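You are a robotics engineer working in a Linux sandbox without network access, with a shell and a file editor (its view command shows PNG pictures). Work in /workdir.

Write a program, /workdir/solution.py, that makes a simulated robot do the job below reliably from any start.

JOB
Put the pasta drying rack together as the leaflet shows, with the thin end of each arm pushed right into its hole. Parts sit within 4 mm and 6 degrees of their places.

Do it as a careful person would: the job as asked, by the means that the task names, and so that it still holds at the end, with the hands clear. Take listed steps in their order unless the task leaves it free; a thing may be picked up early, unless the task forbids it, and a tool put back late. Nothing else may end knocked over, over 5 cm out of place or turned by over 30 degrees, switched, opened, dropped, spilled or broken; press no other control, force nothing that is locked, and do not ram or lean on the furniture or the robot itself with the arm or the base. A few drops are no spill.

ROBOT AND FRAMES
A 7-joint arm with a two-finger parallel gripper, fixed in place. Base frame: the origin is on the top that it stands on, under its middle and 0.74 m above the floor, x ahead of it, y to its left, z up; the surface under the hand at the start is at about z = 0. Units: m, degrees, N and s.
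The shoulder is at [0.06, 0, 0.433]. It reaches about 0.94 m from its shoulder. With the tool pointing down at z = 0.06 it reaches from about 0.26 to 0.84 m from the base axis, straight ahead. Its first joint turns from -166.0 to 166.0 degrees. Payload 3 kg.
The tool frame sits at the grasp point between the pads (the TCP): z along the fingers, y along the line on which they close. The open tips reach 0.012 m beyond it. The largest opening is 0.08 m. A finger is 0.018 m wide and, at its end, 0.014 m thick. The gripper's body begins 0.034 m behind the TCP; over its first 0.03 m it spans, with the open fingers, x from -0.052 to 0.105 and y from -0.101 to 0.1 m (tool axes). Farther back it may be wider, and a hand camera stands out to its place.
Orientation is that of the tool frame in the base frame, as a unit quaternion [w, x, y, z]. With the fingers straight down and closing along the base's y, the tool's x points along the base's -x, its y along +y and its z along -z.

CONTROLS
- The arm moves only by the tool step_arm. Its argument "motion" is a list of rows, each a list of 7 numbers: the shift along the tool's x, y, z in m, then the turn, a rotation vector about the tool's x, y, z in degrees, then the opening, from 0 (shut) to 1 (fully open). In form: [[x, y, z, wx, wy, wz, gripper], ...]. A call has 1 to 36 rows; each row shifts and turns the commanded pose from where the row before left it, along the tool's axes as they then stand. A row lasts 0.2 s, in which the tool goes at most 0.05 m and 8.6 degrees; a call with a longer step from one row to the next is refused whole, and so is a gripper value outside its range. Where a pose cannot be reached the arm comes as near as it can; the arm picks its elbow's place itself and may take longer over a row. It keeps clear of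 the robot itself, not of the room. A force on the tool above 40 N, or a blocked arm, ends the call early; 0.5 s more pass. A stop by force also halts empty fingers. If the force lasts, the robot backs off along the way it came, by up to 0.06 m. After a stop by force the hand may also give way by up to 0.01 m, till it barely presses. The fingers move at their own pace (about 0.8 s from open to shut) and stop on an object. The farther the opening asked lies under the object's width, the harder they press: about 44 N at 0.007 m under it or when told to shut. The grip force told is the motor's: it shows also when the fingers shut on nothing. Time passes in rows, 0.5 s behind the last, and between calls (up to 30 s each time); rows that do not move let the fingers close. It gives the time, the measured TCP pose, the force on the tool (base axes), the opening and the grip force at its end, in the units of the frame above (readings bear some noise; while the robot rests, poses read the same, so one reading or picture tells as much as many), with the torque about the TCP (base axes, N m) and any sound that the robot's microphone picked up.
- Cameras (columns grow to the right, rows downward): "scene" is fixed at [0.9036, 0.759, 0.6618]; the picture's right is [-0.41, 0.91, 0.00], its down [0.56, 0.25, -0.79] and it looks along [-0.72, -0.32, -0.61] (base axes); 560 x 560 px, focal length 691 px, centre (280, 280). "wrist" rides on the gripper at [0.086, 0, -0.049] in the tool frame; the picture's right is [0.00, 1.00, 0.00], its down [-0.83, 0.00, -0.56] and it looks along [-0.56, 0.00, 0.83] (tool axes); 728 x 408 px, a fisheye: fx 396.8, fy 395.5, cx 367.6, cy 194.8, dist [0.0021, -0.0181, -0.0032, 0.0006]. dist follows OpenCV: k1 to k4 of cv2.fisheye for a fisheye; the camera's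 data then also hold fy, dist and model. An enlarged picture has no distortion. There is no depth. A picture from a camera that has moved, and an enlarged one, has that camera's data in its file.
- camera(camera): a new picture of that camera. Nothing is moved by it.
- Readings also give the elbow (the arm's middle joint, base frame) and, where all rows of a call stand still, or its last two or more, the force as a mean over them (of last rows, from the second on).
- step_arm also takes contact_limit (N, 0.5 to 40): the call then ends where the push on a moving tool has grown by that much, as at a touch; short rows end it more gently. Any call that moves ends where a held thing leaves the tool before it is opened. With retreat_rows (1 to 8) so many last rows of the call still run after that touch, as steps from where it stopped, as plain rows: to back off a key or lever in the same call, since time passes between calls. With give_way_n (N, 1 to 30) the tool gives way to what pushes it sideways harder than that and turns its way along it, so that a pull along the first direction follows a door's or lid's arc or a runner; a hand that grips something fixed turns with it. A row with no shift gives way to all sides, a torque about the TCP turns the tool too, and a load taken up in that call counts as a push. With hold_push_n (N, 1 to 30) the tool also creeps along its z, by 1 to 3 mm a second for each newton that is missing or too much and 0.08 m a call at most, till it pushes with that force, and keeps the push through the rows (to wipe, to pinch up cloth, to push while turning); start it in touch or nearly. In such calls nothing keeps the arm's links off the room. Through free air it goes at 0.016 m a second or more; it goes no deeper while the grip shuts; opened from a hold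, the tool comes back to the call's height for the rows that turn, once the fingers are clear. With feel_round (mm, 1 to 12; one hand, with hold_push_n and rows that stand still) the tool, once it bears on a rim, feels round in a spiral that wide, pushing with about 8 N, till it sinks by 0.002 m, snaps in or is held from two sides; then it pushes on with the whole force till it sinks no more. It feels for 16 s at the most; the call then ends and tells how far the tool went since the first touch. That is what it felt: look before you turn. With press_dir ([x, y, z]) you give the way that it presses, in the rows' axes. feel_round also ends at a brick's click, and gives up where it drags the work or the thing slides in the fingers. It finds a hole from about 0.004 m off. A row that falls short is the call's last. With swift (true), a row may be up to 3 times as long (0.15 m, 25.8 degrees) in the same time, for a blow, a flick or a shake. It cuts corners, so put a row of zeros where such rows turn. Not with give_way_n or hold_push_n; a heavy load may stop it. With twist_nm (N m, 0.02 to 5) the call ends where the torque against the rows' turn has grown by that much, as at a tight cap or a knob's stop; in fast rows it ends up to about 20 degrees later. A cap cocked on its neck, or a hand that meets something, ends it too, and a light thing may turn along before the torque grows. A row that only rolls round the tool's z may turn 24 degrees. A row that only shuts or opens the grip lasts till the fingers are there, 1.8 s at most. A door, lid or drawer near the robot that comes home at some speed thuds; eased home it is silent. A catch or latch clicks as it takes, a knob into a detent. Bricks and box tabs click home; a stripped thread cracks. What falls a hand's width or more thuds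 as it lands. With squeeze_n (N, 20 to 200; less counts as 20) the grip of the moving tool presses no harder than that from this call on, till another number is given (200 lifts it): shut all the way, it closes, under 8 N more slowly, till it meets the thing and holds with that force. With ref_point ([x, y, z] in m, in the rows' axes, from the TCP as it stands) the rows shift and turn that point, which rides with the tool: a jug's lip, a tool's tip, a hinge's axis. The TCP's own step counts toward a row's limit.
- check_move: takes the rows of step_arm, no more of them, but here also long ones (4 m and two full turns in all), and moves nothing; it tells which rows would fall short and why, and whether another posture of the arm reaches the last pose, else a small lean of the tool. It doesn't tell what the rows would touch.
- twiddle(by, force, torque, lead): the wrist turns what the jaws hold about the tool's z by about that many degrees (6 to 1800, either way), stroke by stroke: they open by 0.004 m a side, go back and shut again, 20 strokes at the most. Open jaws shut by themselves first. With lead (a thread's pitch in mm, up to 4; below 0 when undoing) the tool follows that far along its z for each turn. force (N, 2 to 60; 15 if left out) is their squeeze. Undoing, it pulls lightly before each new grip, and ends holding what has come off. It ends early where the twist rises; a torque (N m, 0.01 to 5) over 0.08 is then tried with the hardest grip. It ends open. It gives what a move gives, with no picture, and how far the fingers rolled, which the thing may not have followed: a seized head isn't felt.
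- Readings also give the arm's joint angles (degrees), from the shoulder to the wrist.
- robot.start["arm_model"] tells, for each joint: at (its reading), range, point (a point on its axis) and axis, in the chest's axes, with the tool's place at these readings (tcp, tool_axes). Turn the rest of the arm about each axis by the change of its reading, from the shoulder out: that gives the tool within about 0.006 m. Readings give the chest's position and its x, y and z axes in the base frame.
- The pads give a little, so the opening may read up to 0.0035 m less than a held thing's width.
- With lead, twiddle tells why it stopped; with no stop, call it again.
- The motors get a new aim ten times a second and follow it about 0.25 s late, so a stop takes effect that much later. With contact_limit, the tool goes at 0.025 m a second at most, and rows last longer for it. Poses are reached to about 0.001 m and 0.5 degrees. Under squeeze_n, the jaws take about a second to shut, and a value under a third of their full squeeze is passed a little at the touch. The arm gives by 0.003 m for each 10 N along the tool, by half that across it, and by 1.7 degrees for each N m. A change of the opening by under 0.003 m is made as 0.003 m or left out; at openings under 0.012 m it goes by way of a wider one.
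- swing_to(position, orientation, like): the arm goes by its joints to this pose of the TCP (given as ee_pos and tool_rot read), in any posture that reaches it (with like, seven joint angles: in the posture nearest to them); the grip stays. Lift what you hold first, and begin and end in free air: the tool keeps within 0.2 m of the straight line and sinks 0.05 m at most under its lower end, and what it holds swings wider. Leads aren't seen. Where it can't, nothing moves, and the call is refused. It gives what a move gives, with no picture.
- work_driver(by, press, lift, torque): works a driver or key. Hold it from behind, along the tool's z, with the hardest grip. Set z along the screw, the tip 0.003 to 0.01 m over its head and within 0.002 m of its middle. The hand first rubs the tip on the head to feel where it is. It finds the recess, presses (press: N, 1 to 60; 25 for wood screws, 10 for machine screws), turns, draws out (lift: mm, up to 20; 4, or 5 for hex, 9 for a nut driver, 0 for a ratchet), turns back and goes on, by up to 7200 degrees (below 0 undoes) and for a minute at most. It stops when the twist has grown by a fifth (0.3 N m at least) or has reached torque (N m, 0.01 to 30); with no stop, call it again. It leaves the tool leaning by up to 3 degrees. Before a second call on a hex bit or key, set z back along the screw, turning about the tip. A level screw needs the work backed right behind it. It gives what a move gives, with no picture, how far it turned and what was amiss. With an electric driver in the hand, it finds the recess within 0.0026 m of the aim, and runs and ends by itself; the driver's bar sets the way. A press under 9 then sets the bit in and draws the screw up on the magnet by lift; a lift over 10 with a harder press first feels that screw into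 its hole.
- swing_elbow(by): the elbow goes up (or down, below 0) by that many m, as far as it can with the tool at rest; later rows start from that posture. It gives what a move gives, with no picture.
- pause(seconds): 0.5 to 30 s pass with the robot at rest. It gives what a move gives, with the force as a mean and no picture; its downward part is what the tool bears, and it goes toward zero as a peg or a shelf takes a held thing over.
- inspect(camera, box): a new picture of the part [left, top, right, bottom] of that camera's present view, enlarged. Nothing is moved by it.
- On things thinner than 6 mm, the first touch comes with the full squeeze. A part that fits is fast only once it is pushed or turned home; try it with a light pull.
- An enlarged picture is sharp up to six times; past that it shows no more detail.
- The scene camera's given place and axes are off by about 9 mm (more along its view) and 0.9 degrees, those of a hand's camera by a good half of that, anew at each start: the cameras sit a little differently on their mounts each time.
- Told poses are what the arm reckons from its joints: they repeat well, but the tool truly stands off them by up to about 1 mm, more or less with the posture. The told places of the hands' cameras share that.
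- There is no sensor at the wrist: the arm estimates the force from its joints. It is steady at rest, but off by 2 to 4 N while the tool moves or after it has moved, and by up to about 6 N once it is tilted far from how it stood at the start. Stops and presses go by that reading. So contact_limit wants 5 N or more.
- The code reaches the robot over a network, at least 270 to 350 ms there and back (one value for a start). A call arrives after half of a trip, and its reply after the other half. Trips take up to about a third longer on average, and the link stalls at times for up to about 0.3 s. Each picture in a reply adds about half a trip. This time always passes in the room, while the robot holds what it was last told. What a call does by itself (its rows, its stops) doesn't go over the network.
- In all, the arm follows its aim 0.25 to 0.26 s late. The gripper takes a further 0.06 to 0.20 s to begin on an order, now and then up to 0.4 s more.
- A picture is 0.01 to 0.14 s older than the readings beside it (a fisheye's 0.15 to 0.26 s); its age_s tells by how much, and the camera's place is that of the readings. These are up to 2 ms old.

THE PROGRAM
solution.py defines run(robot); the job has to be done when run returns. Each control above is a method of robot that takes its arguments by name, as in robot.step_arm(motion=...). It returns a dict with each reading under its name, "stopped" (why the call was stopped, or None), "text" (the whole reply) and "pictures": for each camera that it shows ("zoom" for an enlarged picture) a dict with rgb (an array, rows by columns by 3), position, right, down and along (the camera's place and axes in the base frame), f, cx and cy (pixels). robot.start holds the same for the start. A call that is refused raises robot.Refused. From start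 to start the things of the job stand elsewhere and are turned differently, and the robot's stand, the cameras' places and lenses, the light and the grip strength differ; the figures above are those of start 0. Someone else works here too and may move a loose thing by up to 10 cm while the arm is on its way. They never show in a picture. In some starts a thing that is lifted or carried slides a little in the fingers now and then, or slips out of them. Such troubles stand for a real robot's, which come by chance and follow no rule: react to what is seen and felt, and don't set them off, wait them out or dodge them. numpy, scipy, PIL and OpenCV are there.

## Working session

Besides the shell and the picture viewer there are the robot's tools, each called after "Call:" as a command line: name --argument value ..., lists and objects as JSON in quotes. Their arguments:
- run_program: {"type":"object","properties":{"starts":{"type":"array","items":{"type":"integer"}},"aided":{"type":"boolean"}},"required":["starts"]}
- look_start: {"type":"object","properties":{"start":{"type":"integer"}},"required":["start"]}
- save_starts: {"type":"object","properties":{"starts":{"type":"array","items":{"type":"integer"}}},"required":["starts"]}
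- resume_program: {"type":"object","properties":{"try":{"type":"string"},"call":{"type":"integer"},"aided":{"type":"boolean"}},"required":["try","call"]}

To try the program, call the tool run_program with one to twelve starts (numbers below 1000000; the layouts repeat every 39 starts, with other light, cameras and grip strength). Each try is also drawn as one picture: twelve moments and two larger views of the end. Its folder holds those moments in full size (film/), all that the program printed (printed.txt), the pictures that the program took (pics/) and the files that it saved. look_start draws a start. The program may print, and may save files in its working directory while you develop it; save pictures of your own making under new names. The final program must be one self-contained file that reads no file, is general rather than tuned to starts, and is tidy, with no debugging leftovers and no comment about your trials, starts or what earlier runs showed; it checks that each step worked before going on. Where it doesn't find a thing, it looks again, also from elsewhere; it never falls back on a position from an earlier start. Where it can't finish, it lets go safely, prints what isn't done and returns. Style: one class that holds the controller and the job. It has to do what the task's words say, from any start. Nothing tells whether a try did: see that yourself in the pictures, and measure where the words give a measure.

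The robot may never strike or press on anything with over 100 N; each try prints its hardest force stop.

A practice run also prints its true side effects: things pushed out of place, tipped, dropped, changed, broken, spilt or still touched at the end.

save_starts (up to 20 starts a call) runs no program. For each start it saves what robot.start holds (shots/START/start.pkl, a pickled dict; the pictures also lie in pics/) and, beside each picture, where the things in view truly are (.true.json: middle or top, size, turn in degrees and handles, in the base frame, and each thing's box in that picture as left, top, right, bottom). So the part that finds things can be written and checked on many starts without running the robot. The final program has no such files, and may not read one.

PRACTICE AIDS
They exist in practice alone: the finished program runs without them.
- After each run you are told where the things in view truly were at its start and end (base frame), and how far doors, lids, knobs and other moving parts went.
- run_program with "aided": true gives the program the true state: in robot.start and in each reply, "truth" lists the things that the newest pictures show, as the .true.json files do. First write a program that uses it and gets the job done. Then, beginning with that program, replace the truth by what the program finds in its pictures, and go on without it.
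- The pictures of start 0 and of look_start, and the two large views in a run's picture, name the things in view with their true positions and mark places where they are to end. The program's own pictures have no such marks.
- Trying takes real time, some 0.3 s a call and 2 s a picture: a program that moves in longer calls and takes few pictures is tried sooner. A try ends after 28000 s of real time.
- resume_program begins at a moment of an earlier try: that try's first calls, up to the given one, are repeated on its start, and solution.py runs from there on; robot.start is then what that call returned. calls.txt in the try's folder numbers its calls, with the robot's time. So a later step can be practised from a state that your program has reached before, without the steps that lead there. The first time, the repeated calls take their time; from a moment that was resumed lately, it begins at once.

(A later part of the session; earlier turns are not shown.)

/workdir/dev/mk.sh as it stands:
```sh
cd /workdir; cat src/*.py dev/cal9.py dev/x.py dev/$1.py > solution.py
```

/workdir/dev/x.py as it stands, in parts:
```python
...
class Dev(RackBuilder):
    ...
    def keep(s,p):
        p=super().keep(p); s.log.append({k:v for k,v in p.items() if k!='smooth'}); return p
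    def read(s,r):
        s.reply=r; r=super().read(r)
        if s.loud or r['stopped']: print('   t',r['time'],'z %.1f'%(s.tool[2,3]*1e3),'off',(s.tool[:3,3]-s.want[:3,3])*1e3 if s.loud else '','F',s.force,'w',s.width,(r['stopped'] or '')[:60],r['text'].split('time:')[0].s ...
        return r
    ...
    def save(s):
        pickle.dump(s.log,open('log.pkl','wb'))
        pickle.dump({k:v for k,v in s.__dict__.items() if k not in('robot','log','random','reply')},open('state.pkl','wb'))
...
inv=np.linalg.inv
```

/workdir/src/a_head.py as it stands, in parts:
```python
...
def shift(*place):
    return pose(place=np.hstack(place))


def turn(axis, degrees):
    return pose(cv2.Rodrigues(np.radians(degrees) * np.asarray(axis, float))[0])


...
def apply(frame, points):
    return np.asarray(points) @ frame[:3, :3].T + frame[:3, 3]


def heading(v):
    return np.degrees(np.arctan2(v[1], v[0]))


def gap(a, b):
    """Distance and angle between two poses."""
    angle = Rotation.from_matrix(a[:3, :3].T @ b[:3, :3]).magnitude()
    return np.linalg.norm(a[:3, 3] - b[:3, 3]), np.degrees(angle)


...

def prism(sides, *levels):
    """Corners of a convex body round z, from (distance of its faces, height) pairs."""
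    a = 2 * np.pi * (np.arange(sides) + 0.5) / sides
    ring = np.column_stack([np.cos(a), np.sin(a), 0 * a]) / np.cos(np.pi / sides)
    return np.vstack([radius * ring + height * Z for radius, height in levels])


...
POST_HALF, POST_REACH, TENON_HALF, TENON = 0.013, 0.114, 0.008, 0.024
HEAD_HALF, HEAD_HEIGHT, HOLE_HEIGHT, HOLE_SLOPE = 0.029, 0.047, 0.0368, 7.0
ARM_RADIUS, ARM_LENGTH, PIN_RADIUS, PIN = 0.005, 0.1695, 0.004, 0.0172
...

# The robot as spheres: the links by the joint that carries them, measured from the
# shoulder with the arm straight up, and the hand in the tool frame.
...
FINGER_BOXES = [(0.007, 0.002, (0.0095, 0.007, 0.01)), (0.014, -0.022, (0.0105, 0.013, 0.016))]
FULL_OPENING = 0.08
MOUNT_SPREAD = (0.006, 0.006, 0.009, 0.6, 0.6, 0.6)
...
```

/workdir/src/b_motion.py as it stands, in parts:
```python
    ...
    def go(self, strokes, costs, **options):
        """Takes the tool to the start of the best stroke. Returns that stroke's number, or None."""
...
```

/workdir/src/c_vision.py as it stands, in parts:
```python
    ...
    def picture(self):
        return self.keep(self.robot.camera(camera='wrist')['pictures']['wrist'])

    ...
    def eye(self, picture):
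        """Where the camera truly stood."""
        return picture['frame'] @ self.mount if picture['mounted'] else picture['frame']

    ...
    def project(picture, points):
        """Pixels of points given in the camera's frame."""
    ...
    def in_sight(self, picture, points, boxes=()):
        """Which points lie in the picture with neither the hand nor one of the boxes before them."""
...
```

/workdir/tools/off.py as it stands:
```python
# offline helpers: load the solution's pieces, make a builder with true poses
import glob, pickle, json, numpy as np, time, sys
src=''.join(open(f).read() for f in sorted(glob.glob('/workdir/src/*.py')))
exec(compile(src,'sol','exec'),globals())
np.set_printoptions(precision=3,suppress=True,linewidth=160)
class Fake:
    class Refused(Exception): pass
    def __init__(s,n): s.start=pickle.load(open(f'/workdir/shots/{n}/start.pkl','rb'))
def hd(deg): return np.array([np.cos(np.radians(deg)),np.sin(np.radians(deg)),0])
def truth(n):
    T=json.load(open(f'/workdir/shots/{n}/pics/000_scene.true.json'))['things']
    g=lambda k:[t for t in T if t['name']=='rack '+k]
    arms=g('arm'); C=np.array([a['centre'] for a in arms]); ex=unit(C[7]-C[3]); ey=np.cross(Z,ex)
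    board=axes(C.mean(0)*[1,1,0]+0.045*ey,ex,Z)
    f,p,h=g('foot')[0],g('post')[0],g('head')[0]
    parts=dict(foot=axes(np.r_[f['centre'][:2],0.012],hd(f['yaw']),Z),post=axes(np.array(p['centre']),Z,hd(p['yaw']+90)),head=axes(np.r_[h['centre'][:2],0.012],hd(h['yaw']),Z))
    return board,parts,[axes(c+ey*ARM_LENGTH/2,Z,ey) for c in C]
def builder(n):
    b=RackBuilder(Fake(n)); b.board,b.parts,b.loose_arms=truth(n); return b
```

View /workdir/out/a.png

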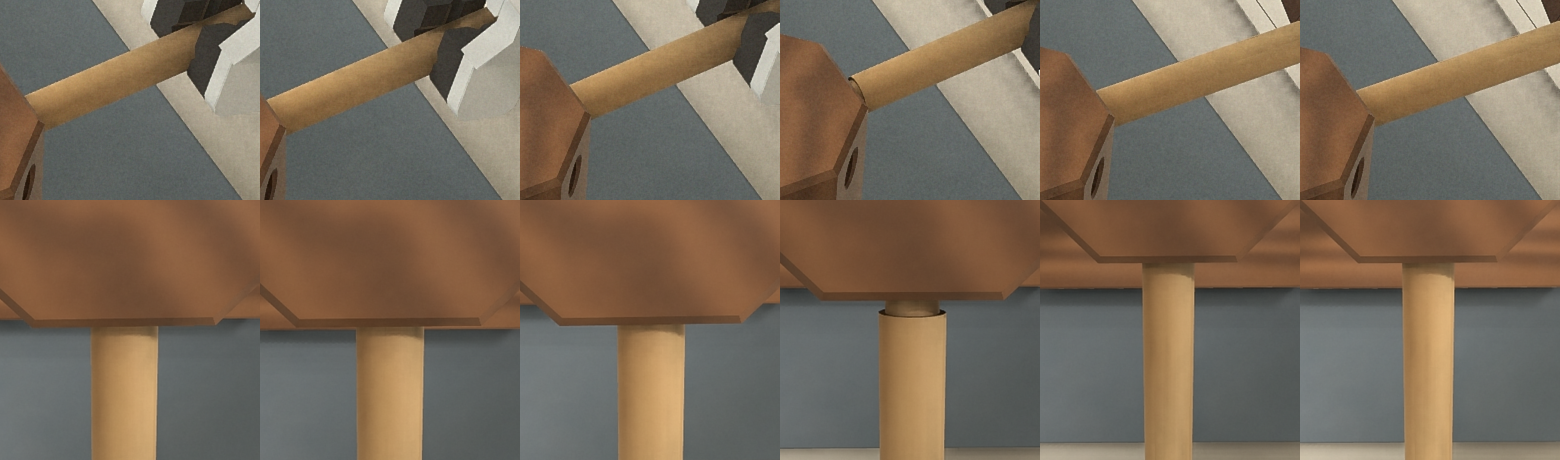

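```bash
cd /workdir; cat tools/leaf.py; echo ----; cat tools/hole.py; ls out; cat shots/9/pics/000_scene.true.json | head -c 1500
```

```text
import cv2, json, numpy as np, glob
d='runs/004_start9/pics/'
c=np.array([0.65,0.162]); y=np.radians(-47)
ex=np.array([np.cos(y),np.sin(y),0]); ey=np.array([-np.sin(y),np.cos(y),0])
o=np.array([c[0],c[1],0])-ey*0.0965
up=(ey*0.15+np.array([0,0,0.265])); up/=np.linalg.norm(up)
W,H=1600,1200
u,v=np.meshgrid(np.linspace(-0.23,0.23,W),np.linspace(0.33,-0.015,H))
P=o+u[...,None]*ex+v[...,None]*up
out=np.zeros((H,W,3),np.uint8)
for k in [1,2,4,5,3]:
    im=cv2.imread(d+'%03d_zoom.png'%k); j=json.load(open(d+'%03d_zoom.json'%k))
    Q=P-np.array(j['position']); z=Q@np.array(j['along'])
    x=(Q@np.array(j['right'])/z*j['f']+j['cx']).astype(np.float32); yy=(Q@np.array(j['down'])/z*j['f']+j['cy']).astype(np.float32)
    m=(x>0)&(x<559)&(yy>0)&(yy<559)
    out[m]=cv2.remap(im,x,yy,cv2.INTER_CUBIC)[m]
cv2.imwrite('out/a.png',np.clip(out*1.5,0,255).astype(np.uint8))
----
exec(open('tools/off.py').read())
b=builder(9); L=[b.keep(p) for p in pickle.load(open('runs/006_start9/log.pkl','rb'))]
for p in L: p['width']=0.08
FLAT=(0.005,0.005,0.0003,0.05,0.05,3); LY=(0.0003,0.005,0.005,3,0.05,0.05)
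t=time.time()
r=b.fit([('foot',b.parts['foot'],FLAT),('post',b.parts['post'],LY),('head',b.parts['head'],FLAT)]+[('arm',a,(0.0005,0.005,0.005,3,0.1,0)) for a in b.loose_arms],[L[i] for i in (0,2,4,6,8,10,12,13,14,15,16,17,18,19,20,21,22)],0.006,calibrate=True)
print(time.time()-t,b.mount[:3,3]*1e3,Rotation.from_matrix(b.mount[:3,:3]).as_rotvec(degrees=True))
for p,s in r: print(p[:3,3]*1e3,round(heading(p[:3,0] if abs(p[2,2])>.5 else p[:3,2]),2),round(s,2))
pickle.dump((b.mount,[p for p,_ in r]),open('out/cal9.pkl','wb'))
ims=[]
for i,h in ((19,None),(20,None)):
    (H,s),=b.fit([('head',r[2][0],(0.002,0.002,0.002,0.3,0.3,2))],[L[i]],0.002); print(H[:3,3]*1e3,s)
    v=np.linalg.inv(H)@b.eye(L[i]); k0=int(round(heading(v[:3,3])/45))
    for k in (k0-1,k0,k0+1):
        U,V=np.meshgrid(np.arange(-130,130)*1e-4,0.05-np.arange(260)*1e-4)
        P=apply(np.linalg.inv(b.eye(L[i]))@H@turn(Z,45*k),np.stack([U*0+HEAD_HALF,U,V],-1)); uv=np.float32(b.project(L[i],P))
        im=cv2.remap(L[i]['rgb'][:,:,::-1],uv[...,0],uv[...,1],cv2.INTER_CUBIC); im=np.clip(im*1.8,0,255).astype(np.uint8)
        im[::50,::3]=(0,255,0); im[::3,30::50]=(0,255,0); ims.append(im)
cv2.imwrite('out/a.png',np.hstack(ims))
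a.png
cal9.pkl
scenes0.png
scenes12.png
scenes24.png
scenes36.png
t1.png
{"time_s": 0.0, "things": [{"name": "rack foot", "centre": [0.561, -0.217, 0.029], "size": [0.176, 0.176, 0.034], "yaw": -45.0, "tilt": 0, "foot_top_z": [0.012, 0.046], "box": [248, 256, 405, 395]}, {"name": "rack post", "centre": [0.55, 0.013, 0.025], "size": [0.026, 0.026, 0.228], "yaw": 44.0, "tilt": 90, "foot_top_z": [0.012, 0.038], "box": [328, 173, 399, 268]}, {"name": "rack head", "centre": [0.767, -0.214, 0.036], "size": [0.058, 0.058, 0.047], "yaw": -48.0, "tilt": 0, "foot_top_z": [0.012, 0.059], "box": [436, 332, 487, 386]}, {"name": "rack arm", "centre": [0.462, -0.112, 0.029], "size": [0.17, 0.01, 0.01], "yaw": -135.0, "tilt": 7, "foot_top_z": [0.023, 0.035], "box": [240, 236, 335, 274]}, {"name": "rack arm", "centre": [0.43, -0.08, 0.029], "size": [0.17, 0.01, 0.01], "yaw": -135.0, "tilt": 7, "foot_top_z": [0.023, 0.035], "box": [230, 219, 323, 254]}, {"name": "rack arm", "centre": [0.398, -0.048, 0.029], "size": [0.17, 0.01, 0.01], "yaw": -135.0, "tilt": 7, "foot_top_z": [0.023, 0.035], "box": [220, 202, 312, 236]}, {"name": "rack arm", "centre": [0.366, -0.017, 0.029], "size": [0.17, 0.01, 0.01], "yaw": -135.0, "tilt": 7, "foot_top_z": [0.023, 0.035], "box": [211, 186, 301, 219]}, {"name": "rack arm", "centre": [0.668, -0.316, 0.029], "size": [0.17, 0.01, 0.01], "yaw": -135.0, "tilt": 7, "foot_top_z": [0.023, 0.035], "box": [317, 375, 428, 425]}, {"name": "rack arm", "centre": [0.7, -0.348, 0.029], "size": [0.17, 0.01, 0.01], "yaw": -135.0, "tilt": 7, "foot_top
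```

```bash
cd /workdir; python3 tools/leaf.py; python3 -c "
import cv2
i=cv2.imread('out/a.png'); cv2.imwrite('out/leaf.png',i); cv2.imwrite('out/a.png',cv2.resize(i,None,fx=0.8,fy=0.8,interpolation=cv2.INTER_AREA))"; python3 - <<'EOF'
import json,collections
c=collections.Counter()
for n in range(39):
    T=json.load(open(f'/workdir/shots/{n}/pics/000_scene.true.json'))['things']
    for t in T:
        if t['name']=='rack arm': c[(t['tilt'],tuple(t['foot_top_z']),tuple(t['size']))]+=1
print(c)
EOF
```

```text
Counter({(7, (0.023, 0.035), (0.17, 0.01, 0.01)): 312})
```

View /workdir/out/a.png

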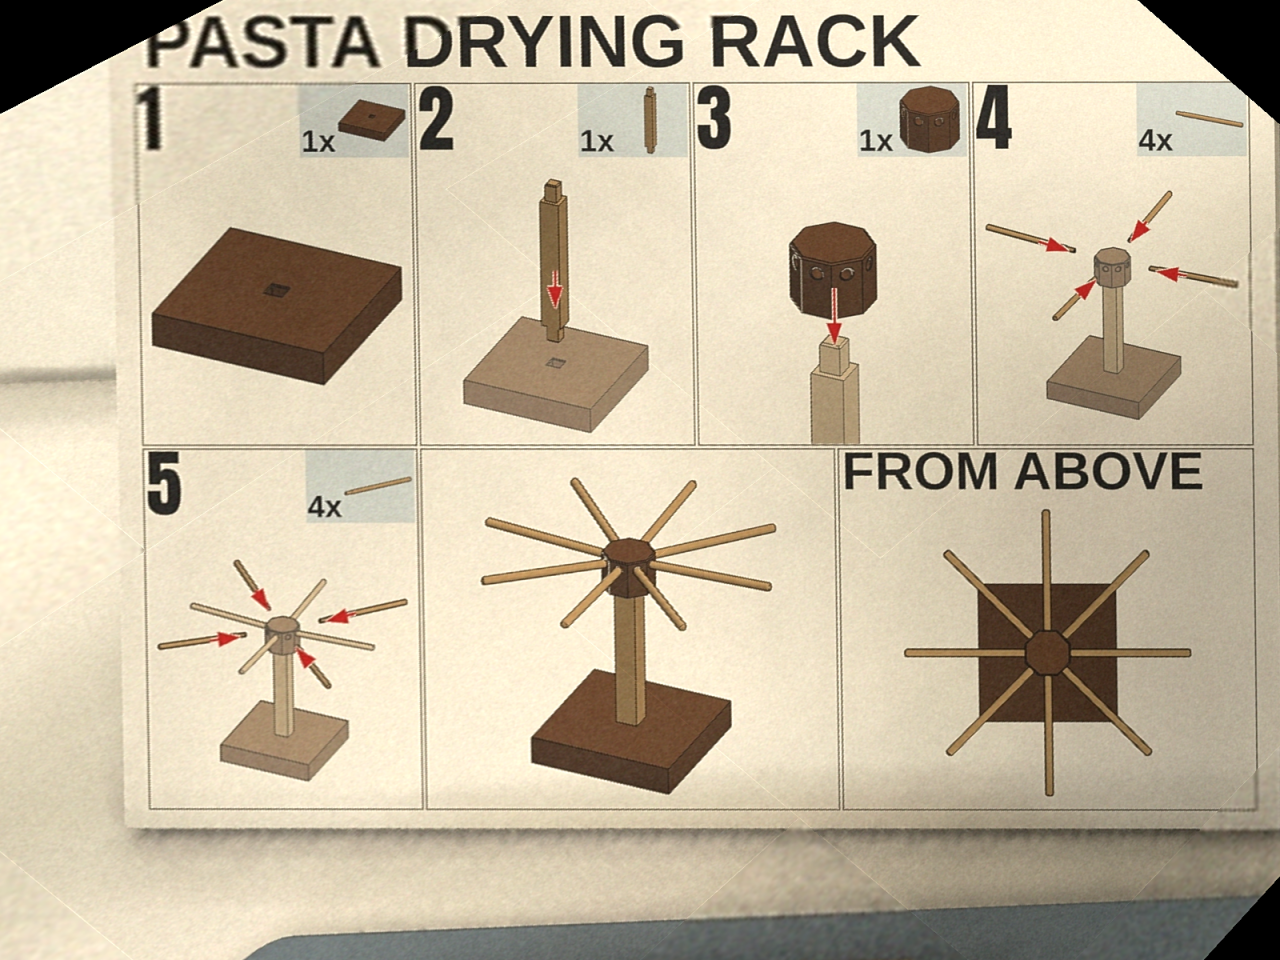

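```bash
cd /workdir; python3 -c "
import cv2
i=cv2.imread('out/leaf.png'); c=i[580:1010,580:1000]; cv2.imwrite('out/a.png',cv2.resize(c,None,fx=2.4,fy=2.4,interpolation=cv2.INTER_CUBIC))"
```

```text
(no output)
```

View /workdir/out/a.png

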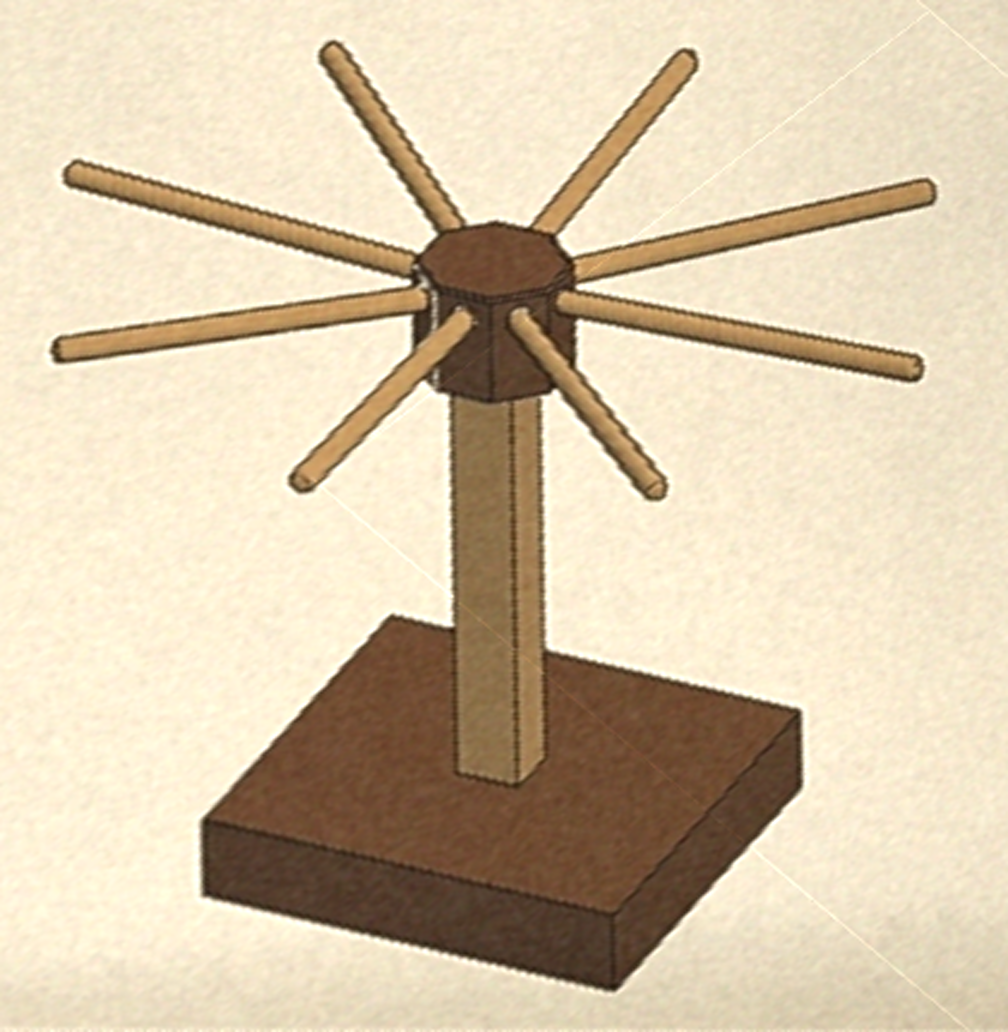

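```bash
cd /workdir; sed -i 's/0.0368, 7.0/0.0368, 2.0/' src/a_head.py; cat > tools/col.py <<'EOF'
exec(open('tools/off.py').read())
ims=[]
for n in range(40):
    b=builder(n); p=dict(b.keep(b.robot.start['pictures']['scene']),mounted=False)
    U,V=np.meshgrid(np.arange(-0.6,0.6,0.004),np.arange(0.45,-0.55,-0.004))
    P=apply(b.board,np.stack([U,V,U*0+0.012],-1)); uv=np.float32(b.project(p,apply(np.linalg.inv(p['frame']),P)))
    o=cv2.remap(p['rgb'],uv[...,0],uv[...,1],cv2.INTER_LINEAR)
    def c(x,y,r=3):
        i,j=int((0.45-y)/0.004),int((x+0.6)/0.004); v=np.median(o[i-r:i+r+1,j-r:j+r+1].reshape(-1,3),0)+1; return '%3d %5.2f %5.2f'%(v[1],np.log(v[0]/v[2]),np.log(v[1]**2/v[0]/v[2]))
    f=(np.linalg.inv(b.board)@b.parts['foot'])[:2,3]
    if n%3==0: print(n,'board',c(0.27,0.09),'| table',c(0,-0.22),'| foot',c(f[0]+0.04,f[1]))
    ims.append(cv2.resize(np.clip(o[...,::-1]*(150/np.percentile(o,85)),0,255).astype(np.uint8),None,fx=0.62,fy=0.62,interpolation=cv2.INTER_AREA))
cv2.imwrite('out/a.png',np.vstack([np.hstack(ims[i:i+8]) for i in range(0,40,8)]))
EOF
python3 tools/col.py
```

```text
0 board  66 -0.12  0.00 | table 126  0.16  0.01 | foot  43  0.83  0.10
3 board  95  0.00  0.09 | table 193  0.20  0.07 | foot  78  0.74  0.03
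6 board  60 -0.03  0.03 | table 145  0.17  0.05 | foot  57  0.77  0.04
9 board  72 -0.07  0.07 | table 166  0.17  0.06 | foot  66  0.76  0.05
12 board  76 -0.03  0.03 | table 158  0.24  0.03 | foot  65  0.80 -0.02
15 board  74 -0.08  0.03 | table 163  0.14  0.04 | foot  67  0.71 -0.01
18 board 101  0.03  0.01 | table 184  0.26  0.01 | foot  76  0.75 -0.03
21 board  74  0.03  0.05 | table 151  0.25  0.07 | foot  60  0.81  0.05
24 board 105 -0.10 -0.01 | table 202  0.13 -0.01 | foot  77  0.68 -0.04
27 board  66 -0.08 -0.01 | table 167  0.13  0.01 | foot  67  0.68 -0.02
30 board  67 -0.06  0.03 | table 135  0.18  0.02 | foot  54  0.77 -0.01
33 board  67 -0.19  0.07 | table 136  0.05  0.05 | foot  54  0.61  0.04
36 board  88 -0.09  0.05 | table 159  0.16  0.03 | foot  65  0.75 -0.01
39 board 103 -0.04  0.06 | table 206  0.18  0.04 | foot  81  0.80  0.01
```

View /workdir/out/a.png

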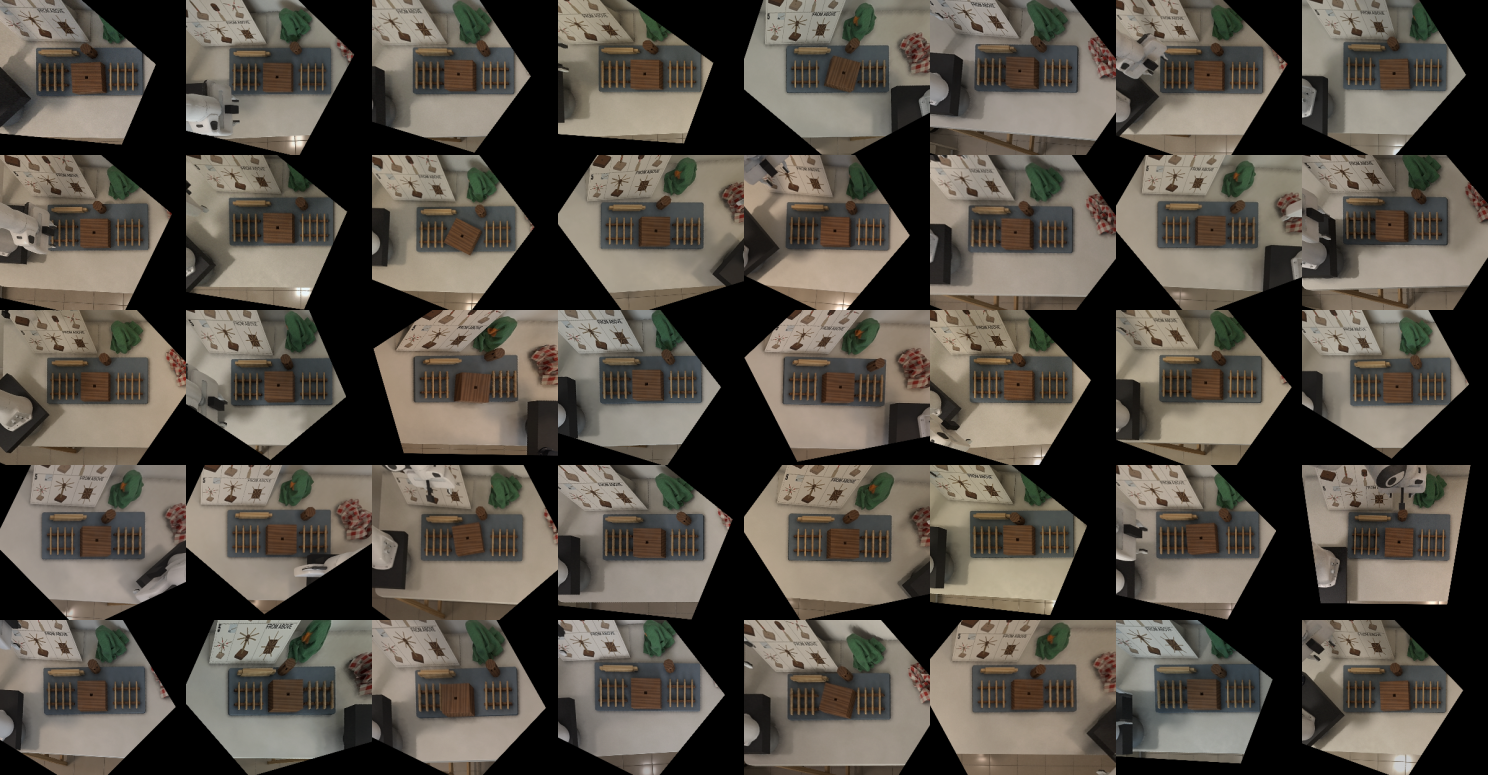

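```bash
cd /workdir; cat > src/d_find.py <<'EOF'

    # ---- Finding things by their colours ----

    def chart(self, picture, frame, reach, cell, boxes=()):
        """Maps of how much a square on a level plane looks like the table, the board and pale and dark wood."""
        side = np.arange(-round(reach / cell), round(reach / cell) + 1) * cell
        points = apply(frame, np.dstack([*np.meshgrid(side, side), np.zeros((len(side),) * 2)]))
        pixels = np.float32(self.project(picture, apply(np.linalg.inv(self.eye(picture)), points)))
        shown = self.in_sight(picture, points.reshape(-1, 3), boxes).reshape(points.shape[:2])
        sample = np.log(picture['smooth'][::4, ::4].reshape(-1, 3) + 2)
        low, high = np.percentile(sample[:, 1], [55, 85])
        white = np.median(sample[(sample[:, 1] >= low) & (sample[:, 1] <= high)], axis=0)
        tint = np.log(cv2.remap(picture['smooth'], pixels[..., 0], pixels[..., 1], cv2.INTER_LINEAR) + 2) - white
        red, green, blue = tint.transpose(2, 0, 1)
        warmth = red - blue
        wood = ramp(warmth, 0.15, 0.3) * ramp(green - blue, 0.08, 0.16) * ramp(red - green, -0.1, 0)
        pale = ramp(green + 3 * (2 * green - red - blue), -0.6, -0.2)
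        maps = [ramp(np.abs(warmth), 0.2, 0.1) * ramp(green, -0.6, -0.35),
                ramp(warmth, -0.06, -0.14) * ramp(green, -1.5, -1.1) * ramp(green - blue, 0.1, 0),
                wood * pale, wood * (1 - pale)]
        return np.float32(np.dstack(maps) * shown[..., None]), shown

    @staticmethod
    def search(maps, cell, pattern, angles):
        """How well a pattern matches the maps at each cell, and at which angle it does best."""
        reach = max(np.hypot(*np.abs(np.reshape(box, (2, 2))).max(1)) for box, _ in pattern)
        x, y = np.meshgrid(*[np.arange(-int(reach / cell) - 1, int(reach / cell) + 2) * cell] * 2)
        best, best_angle = np.full(maps.shape[:2], -np.inf), np.zeros(maps.shape[:2])
        for angle in angles:
            c, s = np.cos(np.radians(angle)), np.sin(np.radians(angle))
            u, v, kernel = c * x + s * y, c * y - s * x, 0
            for (left, right, near, far), weights in pattern:
                inside = ramp(np.minimum(np.minimum(u - left, right - u), np.minimum(v - near, far - v)),
                              -cell / 2, cell / 2)
                kernel += np.float32(inside[..., None] / inside.sum() * weights)
            score = sum(cv2.filter2D(maps[..., k], -1, kernel[..., k], borderType=cv2.BORDER_CONSTANT)
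                        for k in range(4) if kernel[..., k].any())
            best_angle[score > best], best = angle, np.maximum(score, best)
        return best, best_angle

    def matches(self, picture, frame, reach, cell, pattern, angles, boxes=()):
        """The places on a level plane where a pattern matches, as (score, pose), best first."""
        score, angle = self.search(self.chart(picture, frame, reach, cell, boxes)[0], cell, pattern, angles)
        rows, columns = np.nonzero((score >= cv2.dilate(score, np.ones((5, 5)))) & (score > 0.2))
        middle = len(score) // 2
        found = [(score[r, c], frame @ shift((c - middle) * cell, (r - middle) * cell, 0) @ turn(Z, angle[r, c]))
                 for r, c in zip(rows, columns)]
        return sorted(found, key=lambda match: -match[0])
EOF
python3 - <<'EOF'
import re
s=open('/workdir/src/a_head.py').read()
s=s.replace('''def prism(sides''','''def ramp(value, none, full):
    return np.clip((value - none) / (full - none), 0, 1)


def prism(sides''')
s=s.replace('''# The robot as spheres''','''# What each thing looks like from above: rectangles (x from, x to, y from, y to), each with
# what speaks for and against it there, as weights of table, board, pale and dark wood.
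PATTERNS = {
    'board': [((-0.33, 0.33, -0.15, 0.15), (-1, 1, 0, 0)), ((-0.29, 0.29, -0.13, 0.04), (0, 0, 0.5, 0.5)),
              ((-0.33, 0.33, -0.19, -0.155), (0.2, -0.2, 0, 0)), ((-0.37, -0.335, -0.15, 0.15), (0.1, -0.1, 0, 0)),
              ((0.335, 0.37, -0.15, 0.15), (0.1, -0.1, 0, 0))],
}

# The robot as spheres''')
open('/workdir/src/a_head.py','w').write(s)
EOF
cat > tools/bd.py <<'EOF'
exec(open('tools/off.py').read())
for n in range(40):
    b=builder(n); p=dict(b.keep(b.robot.start['pictures']['scene']),mounted=False)
    t=time.time(); m=b.matches(p,shift(0,0,0.012),1.0,0.01,PATTERNS['board'],np.arange(0,360,4))
    d=np.linalg.inv(b.board)@m[0][1]
    others=[s for s,q in m if gap(q,m[0][1])[0]>0.1 or gap(q,m[0][1])[1]>20]
    print(n,'%.2f %.2f'%(m[0][0],others[0] if others else 0),(d[:2,3]*1e3).round(),round(heading(d[:3,0]),1),'%.1fs'%(time.time()-t),end=' | ' if n%2==0 else '\n')
EOF
python3 tools/bd.py
```

```text
0 0.95 0.45 [-14. -18.] 1.0 0.9s | 1 1.10 0.38 [ 5. -9.] -1.4 0.9s
2 1.06 0.43 [-18.  -3.] 1.2 0.9s | 3 1.08 0.45 [-12.   6.] 2.0 0.9s
4 1.11 0.35 [ 4. -1.] -1.2 0.9s | 5 1.03 0.45 [23.  4.] 0.2 0.9s
6 1.09 0.42 [16.  6.] -0.8 1.0s | 7 1.15 0.62 [-4. 20.] -2.3 1.0s
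8 1.07 0.42 [ 31. -18.] 0.6 1.0s | 9 1.06 0.45 [15. 18.] 0.7 1.0s
10 1.01 0.38 [  1. -29.] 1.8 1.0s | 11 1.17 0.52 [ 7. -2.] -0.7 0.9s
12 1.04 0.48 [ -2. -11.] -1.0 1.0s | 13 1.01 0.44 [-12. -36.] 1.4 0.9s
14 1.11 0.36 [-3. -2.] -0.7 0.9s | 15 1.00 0.56 [ 4. 16.] 1.9 0.9s
16 1.09 0.35 [24. -7.] 0.4 1.0s | 17 1.03 0.50 [ 13. -15.] -1.0 1.1s
18 1.12 0.66 [-3.  6.] 0.6 1.2s | 19 1.09 0.49 [-6.  4.] 1.2 1.1s
20 1.05 0.39 [-20. -15.] -2.0 1.1s | 21 1.15 0.50 [-16.   2.] -0.2 1.2s
22 1.11 0.42 [ 4. -2.] -0.7 1.1s | 23 1.08 0.49 [ 30. -13.] -0.9 0.9s
24 1.14 0.37 [-4. -6.] -0.3 1.0s | 25 1.07 0.35 [-6.  6.] 0.9 1.0s
26 1.11 0.42 [ 39. -16.] -0.7 1.0s | 27 1.11 0.45 [ 17. -11.] 0.2 1.0s
28 1.16 0.47 [ 19. -18.] -0.5 1.0s | 29 1.07 0.46 [-4.  8.] 0.4 1.1s
30 1.10 0.47 [-12.   6.] -0.5 1.1s | 31 1.09 0.39 [21. -6.] -0.7 1.0s
32 1.14 0.48 [ 9. -7.] 0.2 0.9s | 33 0.96 0.43 [  1. -19.] 1.5 0.9s
34 1.10 0.53 [  9. -25.] 4.0 1.1s | 35 1.10 0.48 [-29.  15.] -0.6 1.1s
36 1.07 0.41 [ 14. -46.] -0.2 0.9s | 37 1.08 0.49 [6. 2.] 2.1 0.9s
38 1.02 0.44 [-14.   3.] 2.3 1.0s | 39 1.09 0.49 [-6.  3.] 1.0 0.9s
```

```bash
cd /workdir; cat >> src/d_find.py <<'EOF'

    def view(self, target, distance, facing, spread=180, lean=0):
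        """Moves so that the wrist camera sees a point from that distance, and takes a picture.

        The camera's side of the hand points toward `facing`, give or take `spread`, and
        the line of sight leans that way by about `lean`.
        """
        sight = self.wrist[:3, 3] + distance * turn(Y, -SIGHT)[:3, 2]
        poses, costs = [], []
        for yaw, pitch, bank in itertools.product(range(-150, 181, 30), (0, -15, 12), (0, -15, 15, -30, 30)):
            if abs(yaw) <= spread or (spread == 0 and yaw == 180):
                down = turn(Z, facing + yaw) @ turn(X, 180)
                poses.append([shift(target) @ down @ turn(X, bank) @ turn(Y, SIGHT + lean + pitch) @ shift(-sight)])
                costs.append(abs(pitch) / 20 + abs(bank) / 25 + (abs(yaw) / 120 if 0 < spread < 180 else 0))
        return None if self.go(poses, costs, least=0.02) is None else self.picture()
EOF
sed -i 's/^FULL_OPENING = 0.08/FULL_OPENING = 0.08\nSIGHT = 26  # from the tool'"'"'s z to the middle of the view that the fingers leave free/' src/a_head.py
cat > dev/e12.py <<'EOF'
def run(robot):
    b=Dev(robot); b.first=robot.start
    p=dict(b.keep(robot.start['pictures']['scene']),mounted=False)
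    b.board=shift(0,0,-0.012)@b.matches(p,shift(0,0,0.012),1.0,0.01,PATTERNS['board'],np.arange(0,360,4))[0][1]
    h=heading(b.board[:3,1]); t=time.time()
    b.view(b.board[:3,3],0.46,h,0); h=heading(b.tool[:3,0])
    b.view(apply(b.board,(0,-0.03,0.03)),0.27,h+90,30)
    b.view(apply(b.board,(0,-0.03,0.03)),0.27,h-90,30,-20)
    b.view(apply(b.board,(-0.2,-0.03,0.03)),0.24,h)
    b.view(apply(b.board,(0.2,-0.03,0.03)),0.24,h)
    print(len(b.log),time.time()-t)
    b.save()
EOF
sh dev/mk.sh e12
```

```text
(no output)
```

Call:
run_program --starts '[0,4,18,26,29,33,34]'

```text
start 0: the program ran to its end; ended at 21 s after 10 calls; force stops 0; side effects: none; picture: runs/016_start0/film.png
truly, at the start (base frame, m): rack foot middle [0.246, 0.516, 0.029], turned -130.0 degrees; rack post middle [0.003, 0.489, 0.025], turned 136.0 degrees; rack head middle [0.133, 0.633, 0.036], turned -167.0 degrees; rack arm middle [0.13, 0.406, 0.029], turned -43.0 degrees; rack arm middle [0.1, 0.373, 0.029], turned -43.0 degrees; rack arm middle [0.069, 0.34, 0.029], turned -43.0 degrees; rack arm middle [0.038, 0.307, 0.029], turned -43.0 degrees; rack arm middle [0.328, 0.618, 0.029], turned -43.0 degrees; rack arm middle [0.359, 0.651, 0.029], turned -43.0 degrees; rack arm middle [0.389, 0.684, 0.029], turned -43.0 degrees; rack arm middle [0.42, 0.717, 0.029], turned -43.0 degrees; drying rack board middle [0.196, 0.542, 0.014], turned 47.0 degrees; drying rack leaflet middle [-0.161, 0.589, 0.133], turned 45.0 degrees
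truly, at the end (base frame, m): rack foot middle [0.246, 0.516, 0.029], turned -130.0 degrees; rack post middle [0.003, 0.489, 0.025], turned 136.0 degrees; rack head middle [0.133, 0.633, 0.036], turned -167.0 degrees; rack arm middle [0.13, 0.406, 0.029], turned -43.0 degrees; rack arm middle [0.1, 0.373, 0.029], turned -43.0 degrees; rack arm middle [0.069, 0.34, 0.029], turned -43.0 degrees; rack arm middle [0.038, 0.307, 0.029], turned -43.0 degrees; rack arm middle [0.328, 0.618, 0.029], turned -43.0 degrees; rack arm middle [0.359, 0.651, 0.029], turned -43.0 degrees; rack arm middle [0.389, 0.684, 0.029], turned -43.0 degrees; rack arm middle [0.42, 0.717, 0.029], turned -43.0 degrees; drying rack board middle [0.196, 0.542, 0.014], turned 47.0 degrees; green t-shirt middle [0.111, 0.865, 0.032], its own corners (two of the hem, then the upper outer ends) [[0.171, 0.813, 0.001], [0.114, 0.857, 0.001], [0.146, 0.97, 0.001], [0.096, 0.772, 0.001]], the middle of its top edge [0.068, 0.94, 0.005], 21% lying open; red tea towel middle [0.504, 1.014, 0.02], its own corners [[0.373, 1.037, 0.001], [0.481, 1.07, 0.001], [0.491, 1.075, 0.013], [0.539, 0.926, 0.006]], 22% lying open
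7 31.280197858810425

start 4: the program ran to its end; ended at 21 s after 11 calls; force stops 0; side effects: none; picture: runs/016_start4/film.png
truly, at the start (base frame, m): rack foot middle [0.263, 0.481, 0.029], turned 164.0 degrees; rack post middle [0.419, 0.663, 0.025], turned 1.0 degrees; rack head middle [0.436, 0.417, 0.036], turned 79.0 degrees; rack arm middle [0.269, 0.64, 0.029], turned 179.0 degrees; rack arm middle [0.269, 0.685, 0.029], turned 179.0 degrees; rack arm middle [0.27, 0.73, 0.029], turned 179.0 degrees; rack arm middle [0.27, 0.775, 0.029], turned 179.0 degrees; rack arm middle [0.264, 0.35, 0.029], turned 179.0 degrees; rack arm middle [0.264, 0.305, 0.029], turned 179.0 degrees; rack arm middle [0.263, 0.26, 0.029], turned 179.0 degrees; rack arm middle [0.262, 0.215, 0.029], turned 179.0 degrees; green t-shirt middle [0.583, 0.359, 0.032], its own corners (two of the hem, then the upper outer ends) [[0.504, 0.355, 0.001], [0.576, 0.363, 0.001], [0.632, 0.261, 0.001], [0.528, 0.436, 0.001]], the middle of its top edge [0.667, 0.337, 0.005], 21% lying open; drying rack board middle [0.311, 0.495, 0.014], turned -91.0 degrees
truly, at the end (base frame, m): rack foot middle [0.263, 0.481, 0.029], turned 164.0 degrees; rack post middle [0.419, 0.663, 0.025], turned 1.0 degrees; rack head middle [0.436, 0.417, 0.036], turned 79.0 degrees; rack arm middle [0.269, 0.64, 0.029], turned 179.0 degrees; rack arm middle [0.269, 0.685, 0.029], turned 179.0 degrees; rack arm middle [0.27, 0.73, 0.029], turned 179.0 degrees; rack arm middle [0.27, 0.775, 0.029], turned 179.0 degrees; rack arm middle [0.264, 0.35, 0.029], turned 179.0 degrees; rack arm middle [0.264, 0.305, 0.029], turned 179.0 degrees; rack arm middle [0.263, 0.26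, 0.029], turned 179.0 degrees; rack arm middle [0.262, 0.215, 0.029], turned 179.0 degrees; drying rack board middle [0.311, 0.495, 0.014], turned -91.0 degrees; green t-shirt middle [0.583, 0.359, 0.032], its own corners (two of the hem, then the upper outer ends) [[0.504, 0.355, 0.001], [0.576, 0.363, 0.001], [0.632, 0.261, 0.001], [0.528, 0.436, 0.001]], the middle of its top edge [0.667, 0.337, 0.005], 21% lying open; red tea towel middle [0.41, -0.023, 0.02], its own corners [[0.519, 0.053, 0.001], [0.466, -0.046, 0.001], [0.463, -0.058, 0.013], [0.323, 0.015, 0.006]], 22% lying open
7 26.291181802749634

start 18: the program ran to its end; ended at 22 s after 11 calls; force stops 0; side effects: none; picture: runs/016_start18/film.png
truly, at the start (base frame, m): rack foot middle [0.236, 0.495, 0.029], turned 177.0 degrees; rack post middle [0.405, 0.681, 0.025], turned 3.0 degrees; rack head middle [0.445, 0.368, 0.036], turned -175.0 degrees; rack arm middle [0.255, 0.651, 0.029], turned -179.0 degrees; rack arm middle [0.254, 0.696, 0.029], turned -179.0 degrees; rack arm middle [0.253, 0.741, 0.029], turned -179.0 degrees; rack arm middle [0.252, 0.786, 0.029], turned -179.0 degrees; rack arm middle [0.263, 0.361, 0.029], turned -179.0 degrees; rack arm middle [0.264, 0.316, 0.029], turned -179.0 degrees; rack arm middle [0.265, 0.271, 0.029], turned -179.0 degrees; rack arm middle [0.266, 0.226, 0.029], turned -179.0 degrees; green t-shirt middle [0.583, 0.36, 0.032], its own corners (two of the hem, then the upper outer ends) [[0.504, 0.355, 0.001], [0.576, 0.364, 0.001], [0.632, 0.261, 0.001], [0.528, 0.436, 0.001]], the middle of its top edge [0.667, 0.337, 0.005], 21% lying open; drying rack board middle [0.304, 0.508, 0.014], turned -89.0 degrees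; red tea towel middle [0.41, -0.023, 0.02], its own corners [[0.519, 0.053, 0.001], [0.466, -0.046, 0.001], [0.463, -0.058, 0.013], [0.323, 0.015, 0.006]], 22% lying open
truly, at the end (base frame, m): rack foot middle [0.236, 0.495, 0.029], turned 177.0 degrees; rack post middle [0.405, 0.681, 0.025], turned 3.0 degrees; rack head middle [0.445, 0.368, 0.036], turned -175.0 degrees; rack arm middle [0.255, 0.651, 0.029], turned -179.0 degrees; rack arm middle [0.254, 0.696, 0.029], turned -179.0 degrees; rack arm middle [0.253, 0.741, 0.029], turned -179.0 degrees; rack arm middle [0.252, 0.786, 0.029], turned -179.0 degrees; rack arm middle [0.263, 0.361, 0.029], turned -179.0 degrees; rack arm middle [0.264, 0.316, 0.029], turned -179.0 degrees; rack arm middle [0.265, 0.271, 0.029], turned -179.0 degrees; rack arm middle [0.266, 0.226, 0.029], turned -179.0 degrees; drying rack board middle [0.304, 0.508, 0.014], turned -89.0 degrees; green t-shirt middle [0.583, 0.36, 0.032], its own corners (two of the hem, then the upper outer ends) [[0.504, 0.355, 0.001], [0.576, 0.364, 0.001], [0.632, 0.261, 0.001], [0.528, 0.436, 0.001]], the middle of its top edge [0.667, 0.337, 0.005], 21% lying open; red tea towel middle [0.41, -0.023, 0.02], its own corners [[0.519, 0.053, 0.001], [0.466, -0.046, 0.001], [0.463, -0.058, 0.013], [0.323, 0.015, 0.006]], 22% lying open
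7 34.094398975372314

start 26: the program ran to its end; ended at 19 s after 10 calls; force stops 0; side effects: none; picture: runs/016_start26/film.png
truly, at the start (base frame, m): rack foot middle [0.158, -0.49, 0.029], turned 102.0 degrees; rack post middle [0.282, -0.325, 0.025], turned -42.0 degrees; rack head middle [0.325, -0.566, 0.036], turned -91.0 degrees; rack arm middle [0.133, -0.357, 0.029], turned -177.0 degrees; rack arm middle [0.131, -0.312, 0.029], turned -177.0 degrees; rack arm middle [0.129, -0.267, 0.029], turned -177.0 degrees; rack arm middle [0.127, -0.222, 0.029], turned -177.0 degrees; rack arm middle [0.146, -0.647, 0.029], turned -177.0 degrees; rack arm middle [0.148, -0.692, 0.029], turned -177.0 degrees; rack arm middle [0.15, -0.737, 0.029], turned -177.0 degrees; rack arm middle [0.153, -0.782, 0.029], turned -177.0 degrees; drying rack board middle [0.185, -0.499, 0.014], turned -87.0 degrees; drying rack leaflet middle [0.474, -0.278, 0.133], turned -92.0 degrees
truly, at the end (base frame, m): rack foot middle [0.158, -0.49, 0.029], turned 102.0 degrees; rack post middle [0.282, -0.325, 0.025], turned -42.0 degrees; rack head middle [0.325, -0.566, 0.036], turned -91.0 degrees; rack arm middle [0.133, -0.357, 0.029], turned -177.0 degrees; rack arm middle [0.131, -0.312, 0.029], turned -177.0 degrees; rack arm middle [0.129, -0.267, 0.029], turned -177.0 degrees; rack arm middle [0.127, -0.222, 0.029], turned -177.0 degrees; rack arm middle [0.146, -0.647, 0.029], turned -177.0 degrees; rack arm middle [0.148, -0.692, 0.029], turned -177.0 degrees; rack arm middle [0.15, -0.737, 0.029], turned -177.0 degrees; rack arm middle [0.153, -0.782, 0.029], turned -177.0 degrees; drying rack board middle [0.185, -0.499, 0.014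], turned -87.0 degrees; green t-shirt middle [0.483, -0.69, 0.032], its own corners (two of the hem, then the upper outer ends) [[0.404, -0.695, 0.001], [0.476, -0.686, 0.001], [0.533, -0.789, 0.001], [0.429, -0.614, 0.001]], the middle of its top edge [0.567, -0.713, 0.005], 21% lying open
7 23.951242685317993

start 29: the program ran to its end; ended at 23 s after 10 calls; force stops 0; side effects: none; picture: runs/016_start29/film.png
truly, at the start (base frame, m): rack foot middle [0.547, 0.192, 0.029], turned 4.0 degrees; rack post middle [0.368, 0.336, 0.025], turned 86.0 degrees; rack head middle [0.532, 0.321, 0.036], turned 93.0 degrees; rack arm middle [0.402, 0.188, 0.029], turned -86.0 degrees; rack arm middle [0.358, 0.185, 0.029], turned -86.0 degrees; rack arm middle [0.313, 0.182, 0.029], turned -86.0 degrees; rack arm middle [0.268, 0.179, 0.029], turned -86.0 degrees; rack arm middle [0.692, 0.206, 0.029], turned -86.0 degrees; rack arm middle [0.737, 0.209, 0.029], turned -86.0 degrees; rack arm middle [0.782, 0.212, 0.029], turned -86.0 degrees; rack arm middle [0.827, 0.214, 0.029], turned -86.0 degrees; drying rack leaflet middle [0.265, 0.532, 0.133], turned 0.0 degrees; drying rack board middle [0.544, 0.242, 0.014], turned 4.0 degrees; green t-shirt middle [0.641, 0.533, 0.032], its own corners (two of the hem, then the upper outer ends) [[0.645, 0.454, 0.001], [0.637, 0.526, 0.001], [0.739, 0.582, 0.001], [0.564, 0.478, 0.001]], the middle of its top edge [0.663, 0.617, 0.005], 21% lying open
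truly, at the end (base frame, m): rack foot middle [0.547, 0.192, 0.029], turned 4.0 degrees; rack post middle [0.368, 0.336, 0.025], turned 86.0 degrees; rack head middle [0.532, 0.321, 0.036], turned 93.0 degrees; rack arm middle [0.402, 0.188, 0.029], turned -86.0 degrees; rack arm middle [0.358, 0.185, 0.029], turned -86.0 degrees; rack arm middle [0.313, 0.182, 0.029], turned -86.0 degrees; rack arm middle [0.268, 0.179, 0.029], turned -86.0 degrees; rack arm middle [0.692, 0.206, 0.029], turned -86.0 degrees; rack arm middle [0.737, 0.209, 0.029], turned -86.0 degrees; rack arm middle [0.782, 0.212, 0.029], turned -86.0 degrees; rack arm middle [0.827, 0.214, 0.029], turned -86.0 degrees; drying rack board middle [0.544, 0.242, 0.014], turned 4.0 degrees; green t-shirt middle [0.641, 0.533, 0.032], its own corners (two of the hem, then the upper outer ends) [[0.645, 0.454, 0.001], [0.637, 0.526, 0.001], [0.739, 0.582, 0.001], [0.564, 0.478, 0.001]], the middle of its top edge [0.663, 0.617, 0.005], 21% lying open; red tea towel middle [1.023, 0.36, 0.02], its own corners [[0.947, 0.469, 0.001], [1.046, 0.416, 0.001], [1.058, 0.413, 0.013], [0.985, 0.273, 0.006]], 22% lying open
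7 31.320484161376953

start 33: the program ran to its end; ended at 21 s after 11 calls; force stops 0; side effects: none; picture: runs/016_start33/film.png
truly, at the start (base frame, m): rack foot middle [0.249, 0.501, 0.029], turned -89.0 degrees; rack post middle [0.402, 0.673, 0.025], turned -7.0 degrees; rack head middle [0.421, 0.502, 0.036], turned 105.0 degrees; rack arm middle [0.252, 0.646, 0.029], turned -179.0 degrees; rack arm middle [0.252, 0.691, 0.029], turned -179.0 degrees; rack arm middle [0.252, 0.736, 0.029], turned -179.0 degrees; rack arm middle [0.251, 0.781, 0.029], turned -179.0 degrees; rack arm middle [0.255, 0.356, 0.029], turned -179.0 degrees; rack arm middle [0.256, 0.311, 0.029], turned -179.0 degrees; rack arm middle [0.256, 0.266, 0.029], turned -179.0 degrees; rack arm middle [0.256, 0.221, 0.029], turned -179.0 degrees; drying rack board middle [0.299, 0.502, 0.014], turned -89.0 degrees
truly, at the end (base frame, m): rack foot middle [0.249, 0.501, 0.029], turned -89.0 degrees; rack post middle [0.402, 0.673, 0.025], turned -7.0 degrees; rack head middle [0.421, 0.502, 0.036], turned 105.0 degrees; rack arm middle [0.252, 0.646, 0.029], turned -179.0 degrees; rack arm middle [0.252, 0.691, 0.029], turned -179.0 degrees; rack arm middle [0.252, 0.736, 0.029], turned -179.0 degrees; rack arm middle [0.251, 0.781, 0.029], turned -179.0 degrees; rack arm middle [0.255, 0.356, 0.029], turned -179.0 degrees; rack arm middle [0.256, 0.311, 0.029], turned -179.0 degrees; rack arm middle [0.256, 0.266, 0.029], turned -179.0 degrees; rack arm middle [0.256, 0.221, 0.029], turned -179.0 degrees; drying rack board middle [0.299, 0.502, 0.014], turned -89.0 degrees; green t-shirt middle [0.583, 0.36, 0.032], its own corners (two of the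 hem, then the upper outer ends) [[0.504, 0.355, 0.001], [0.576, 0.364, 0.001], [0.632, 0.261, 0.001], [0.528, 0.436, 0.001]], the middle of its top edge [0.667, 0.337, 0.005], 21% lying open; red tea towel middle [0.41, -0.023, 0.02], its own corners [[0.519, 0.053, 0.001], [0.466, -0.046, 0.001], [0.463, -0.058, 0.013], [0.323, 0.015, 0.006]], 22% lying open
7 25.576988458633423

start 34: the program ran to its end; ended at 22 s after 10 calls; force stops 0; side effects: none; picture: runs/016_start34/film.png
truly, at the start (base frame, m): rack foot middle [0.517, 0.236, 0.029], turned 91.0 degrees; rack post middle [0.38, 0.41, 0.025], turned 82.0 degrees; rack head middle [0.746, 0.419, 0.036], turned -45.0 degrees; rack arm middle [0.406, 0.26, 0.029], turned -90.0 degrees; rack arm middle [0.361, 0.26, 0.029], turned -90.0 degrees; rack arm middle [0.316, 0.26, 0.029], turned -90.0 degrees; rack arm middle [0.271, 0.26, 0.029], turned -90.0 degrees; rack arm middle [0.696, 0.26, 0.029], turned -90.0 degrees; rack arm middle [0.741, 0.26, 0.029], turned -90.0 degrees; rack arm middle [0.786, 0.26, 0.029], turned -90.0 degrees; rack arm middle [0.831, 0.26, 0.029], turned -90.0 degrees; drying rack leaflet middle [0.3, 0.58, 0.133], turned 0.0 degrees
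truly, at the end (base frame, m): rack foot middle [0.517, 0.236, 0.029], turned 91.0 degrees; rack post middle [0.38, 0.41, 0.025], turned 82.0 degrees; rack head middle [0.746, 0.419, 0.036], turned -45.0 degrees; rack arm middle [0.406, 0.26, 0.029], turned -90.0 degrees; rack arm middle [0.361, 0.26, 0.029], turned -90.0 degrees; rack arm middle [0.316, 0.26, 0.029], turned -90.0 degrees; rack arm middle [0.271, 0.26, 0.029], turned -90.0 degrees; rack arm middle [0.696, 0.26, 0.029], turned -90.0 degrees; rack arm middle [0.741, 0.26, 0.029], turned -90.0 degrees; rack arm middle [0.786, 0.26, 0.029], turned -90.0 degrees; rack arm middle [0.831, 0.26, 0.029], turned -90.0 degrees; drying rack board middle [0.55, 0.305, 0.014], turned 0.0 degrees; green t-shirt middle [0.691, 0.583, 0.032], its own corners (two of the hem, then the upper outer ends) [[0.696, 0.504, 0.001], [0.687, 0.576, 0.001], [0.789, 0.632, 0.001], [0.614, 0.528, 0.001]], the middle of its top edge [0.713, 0.667, 0.005], 21% lying open; red tea towel middle [1.074, 0.41, 0.02], its own corners [[0.998, 0.519, 0.001], [1.097, 0.466, 0.001], [1.108, 0.462, 0.013], [1.036, 0.323, 0.006]], 22% lying open
7 29.30920386314392
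```

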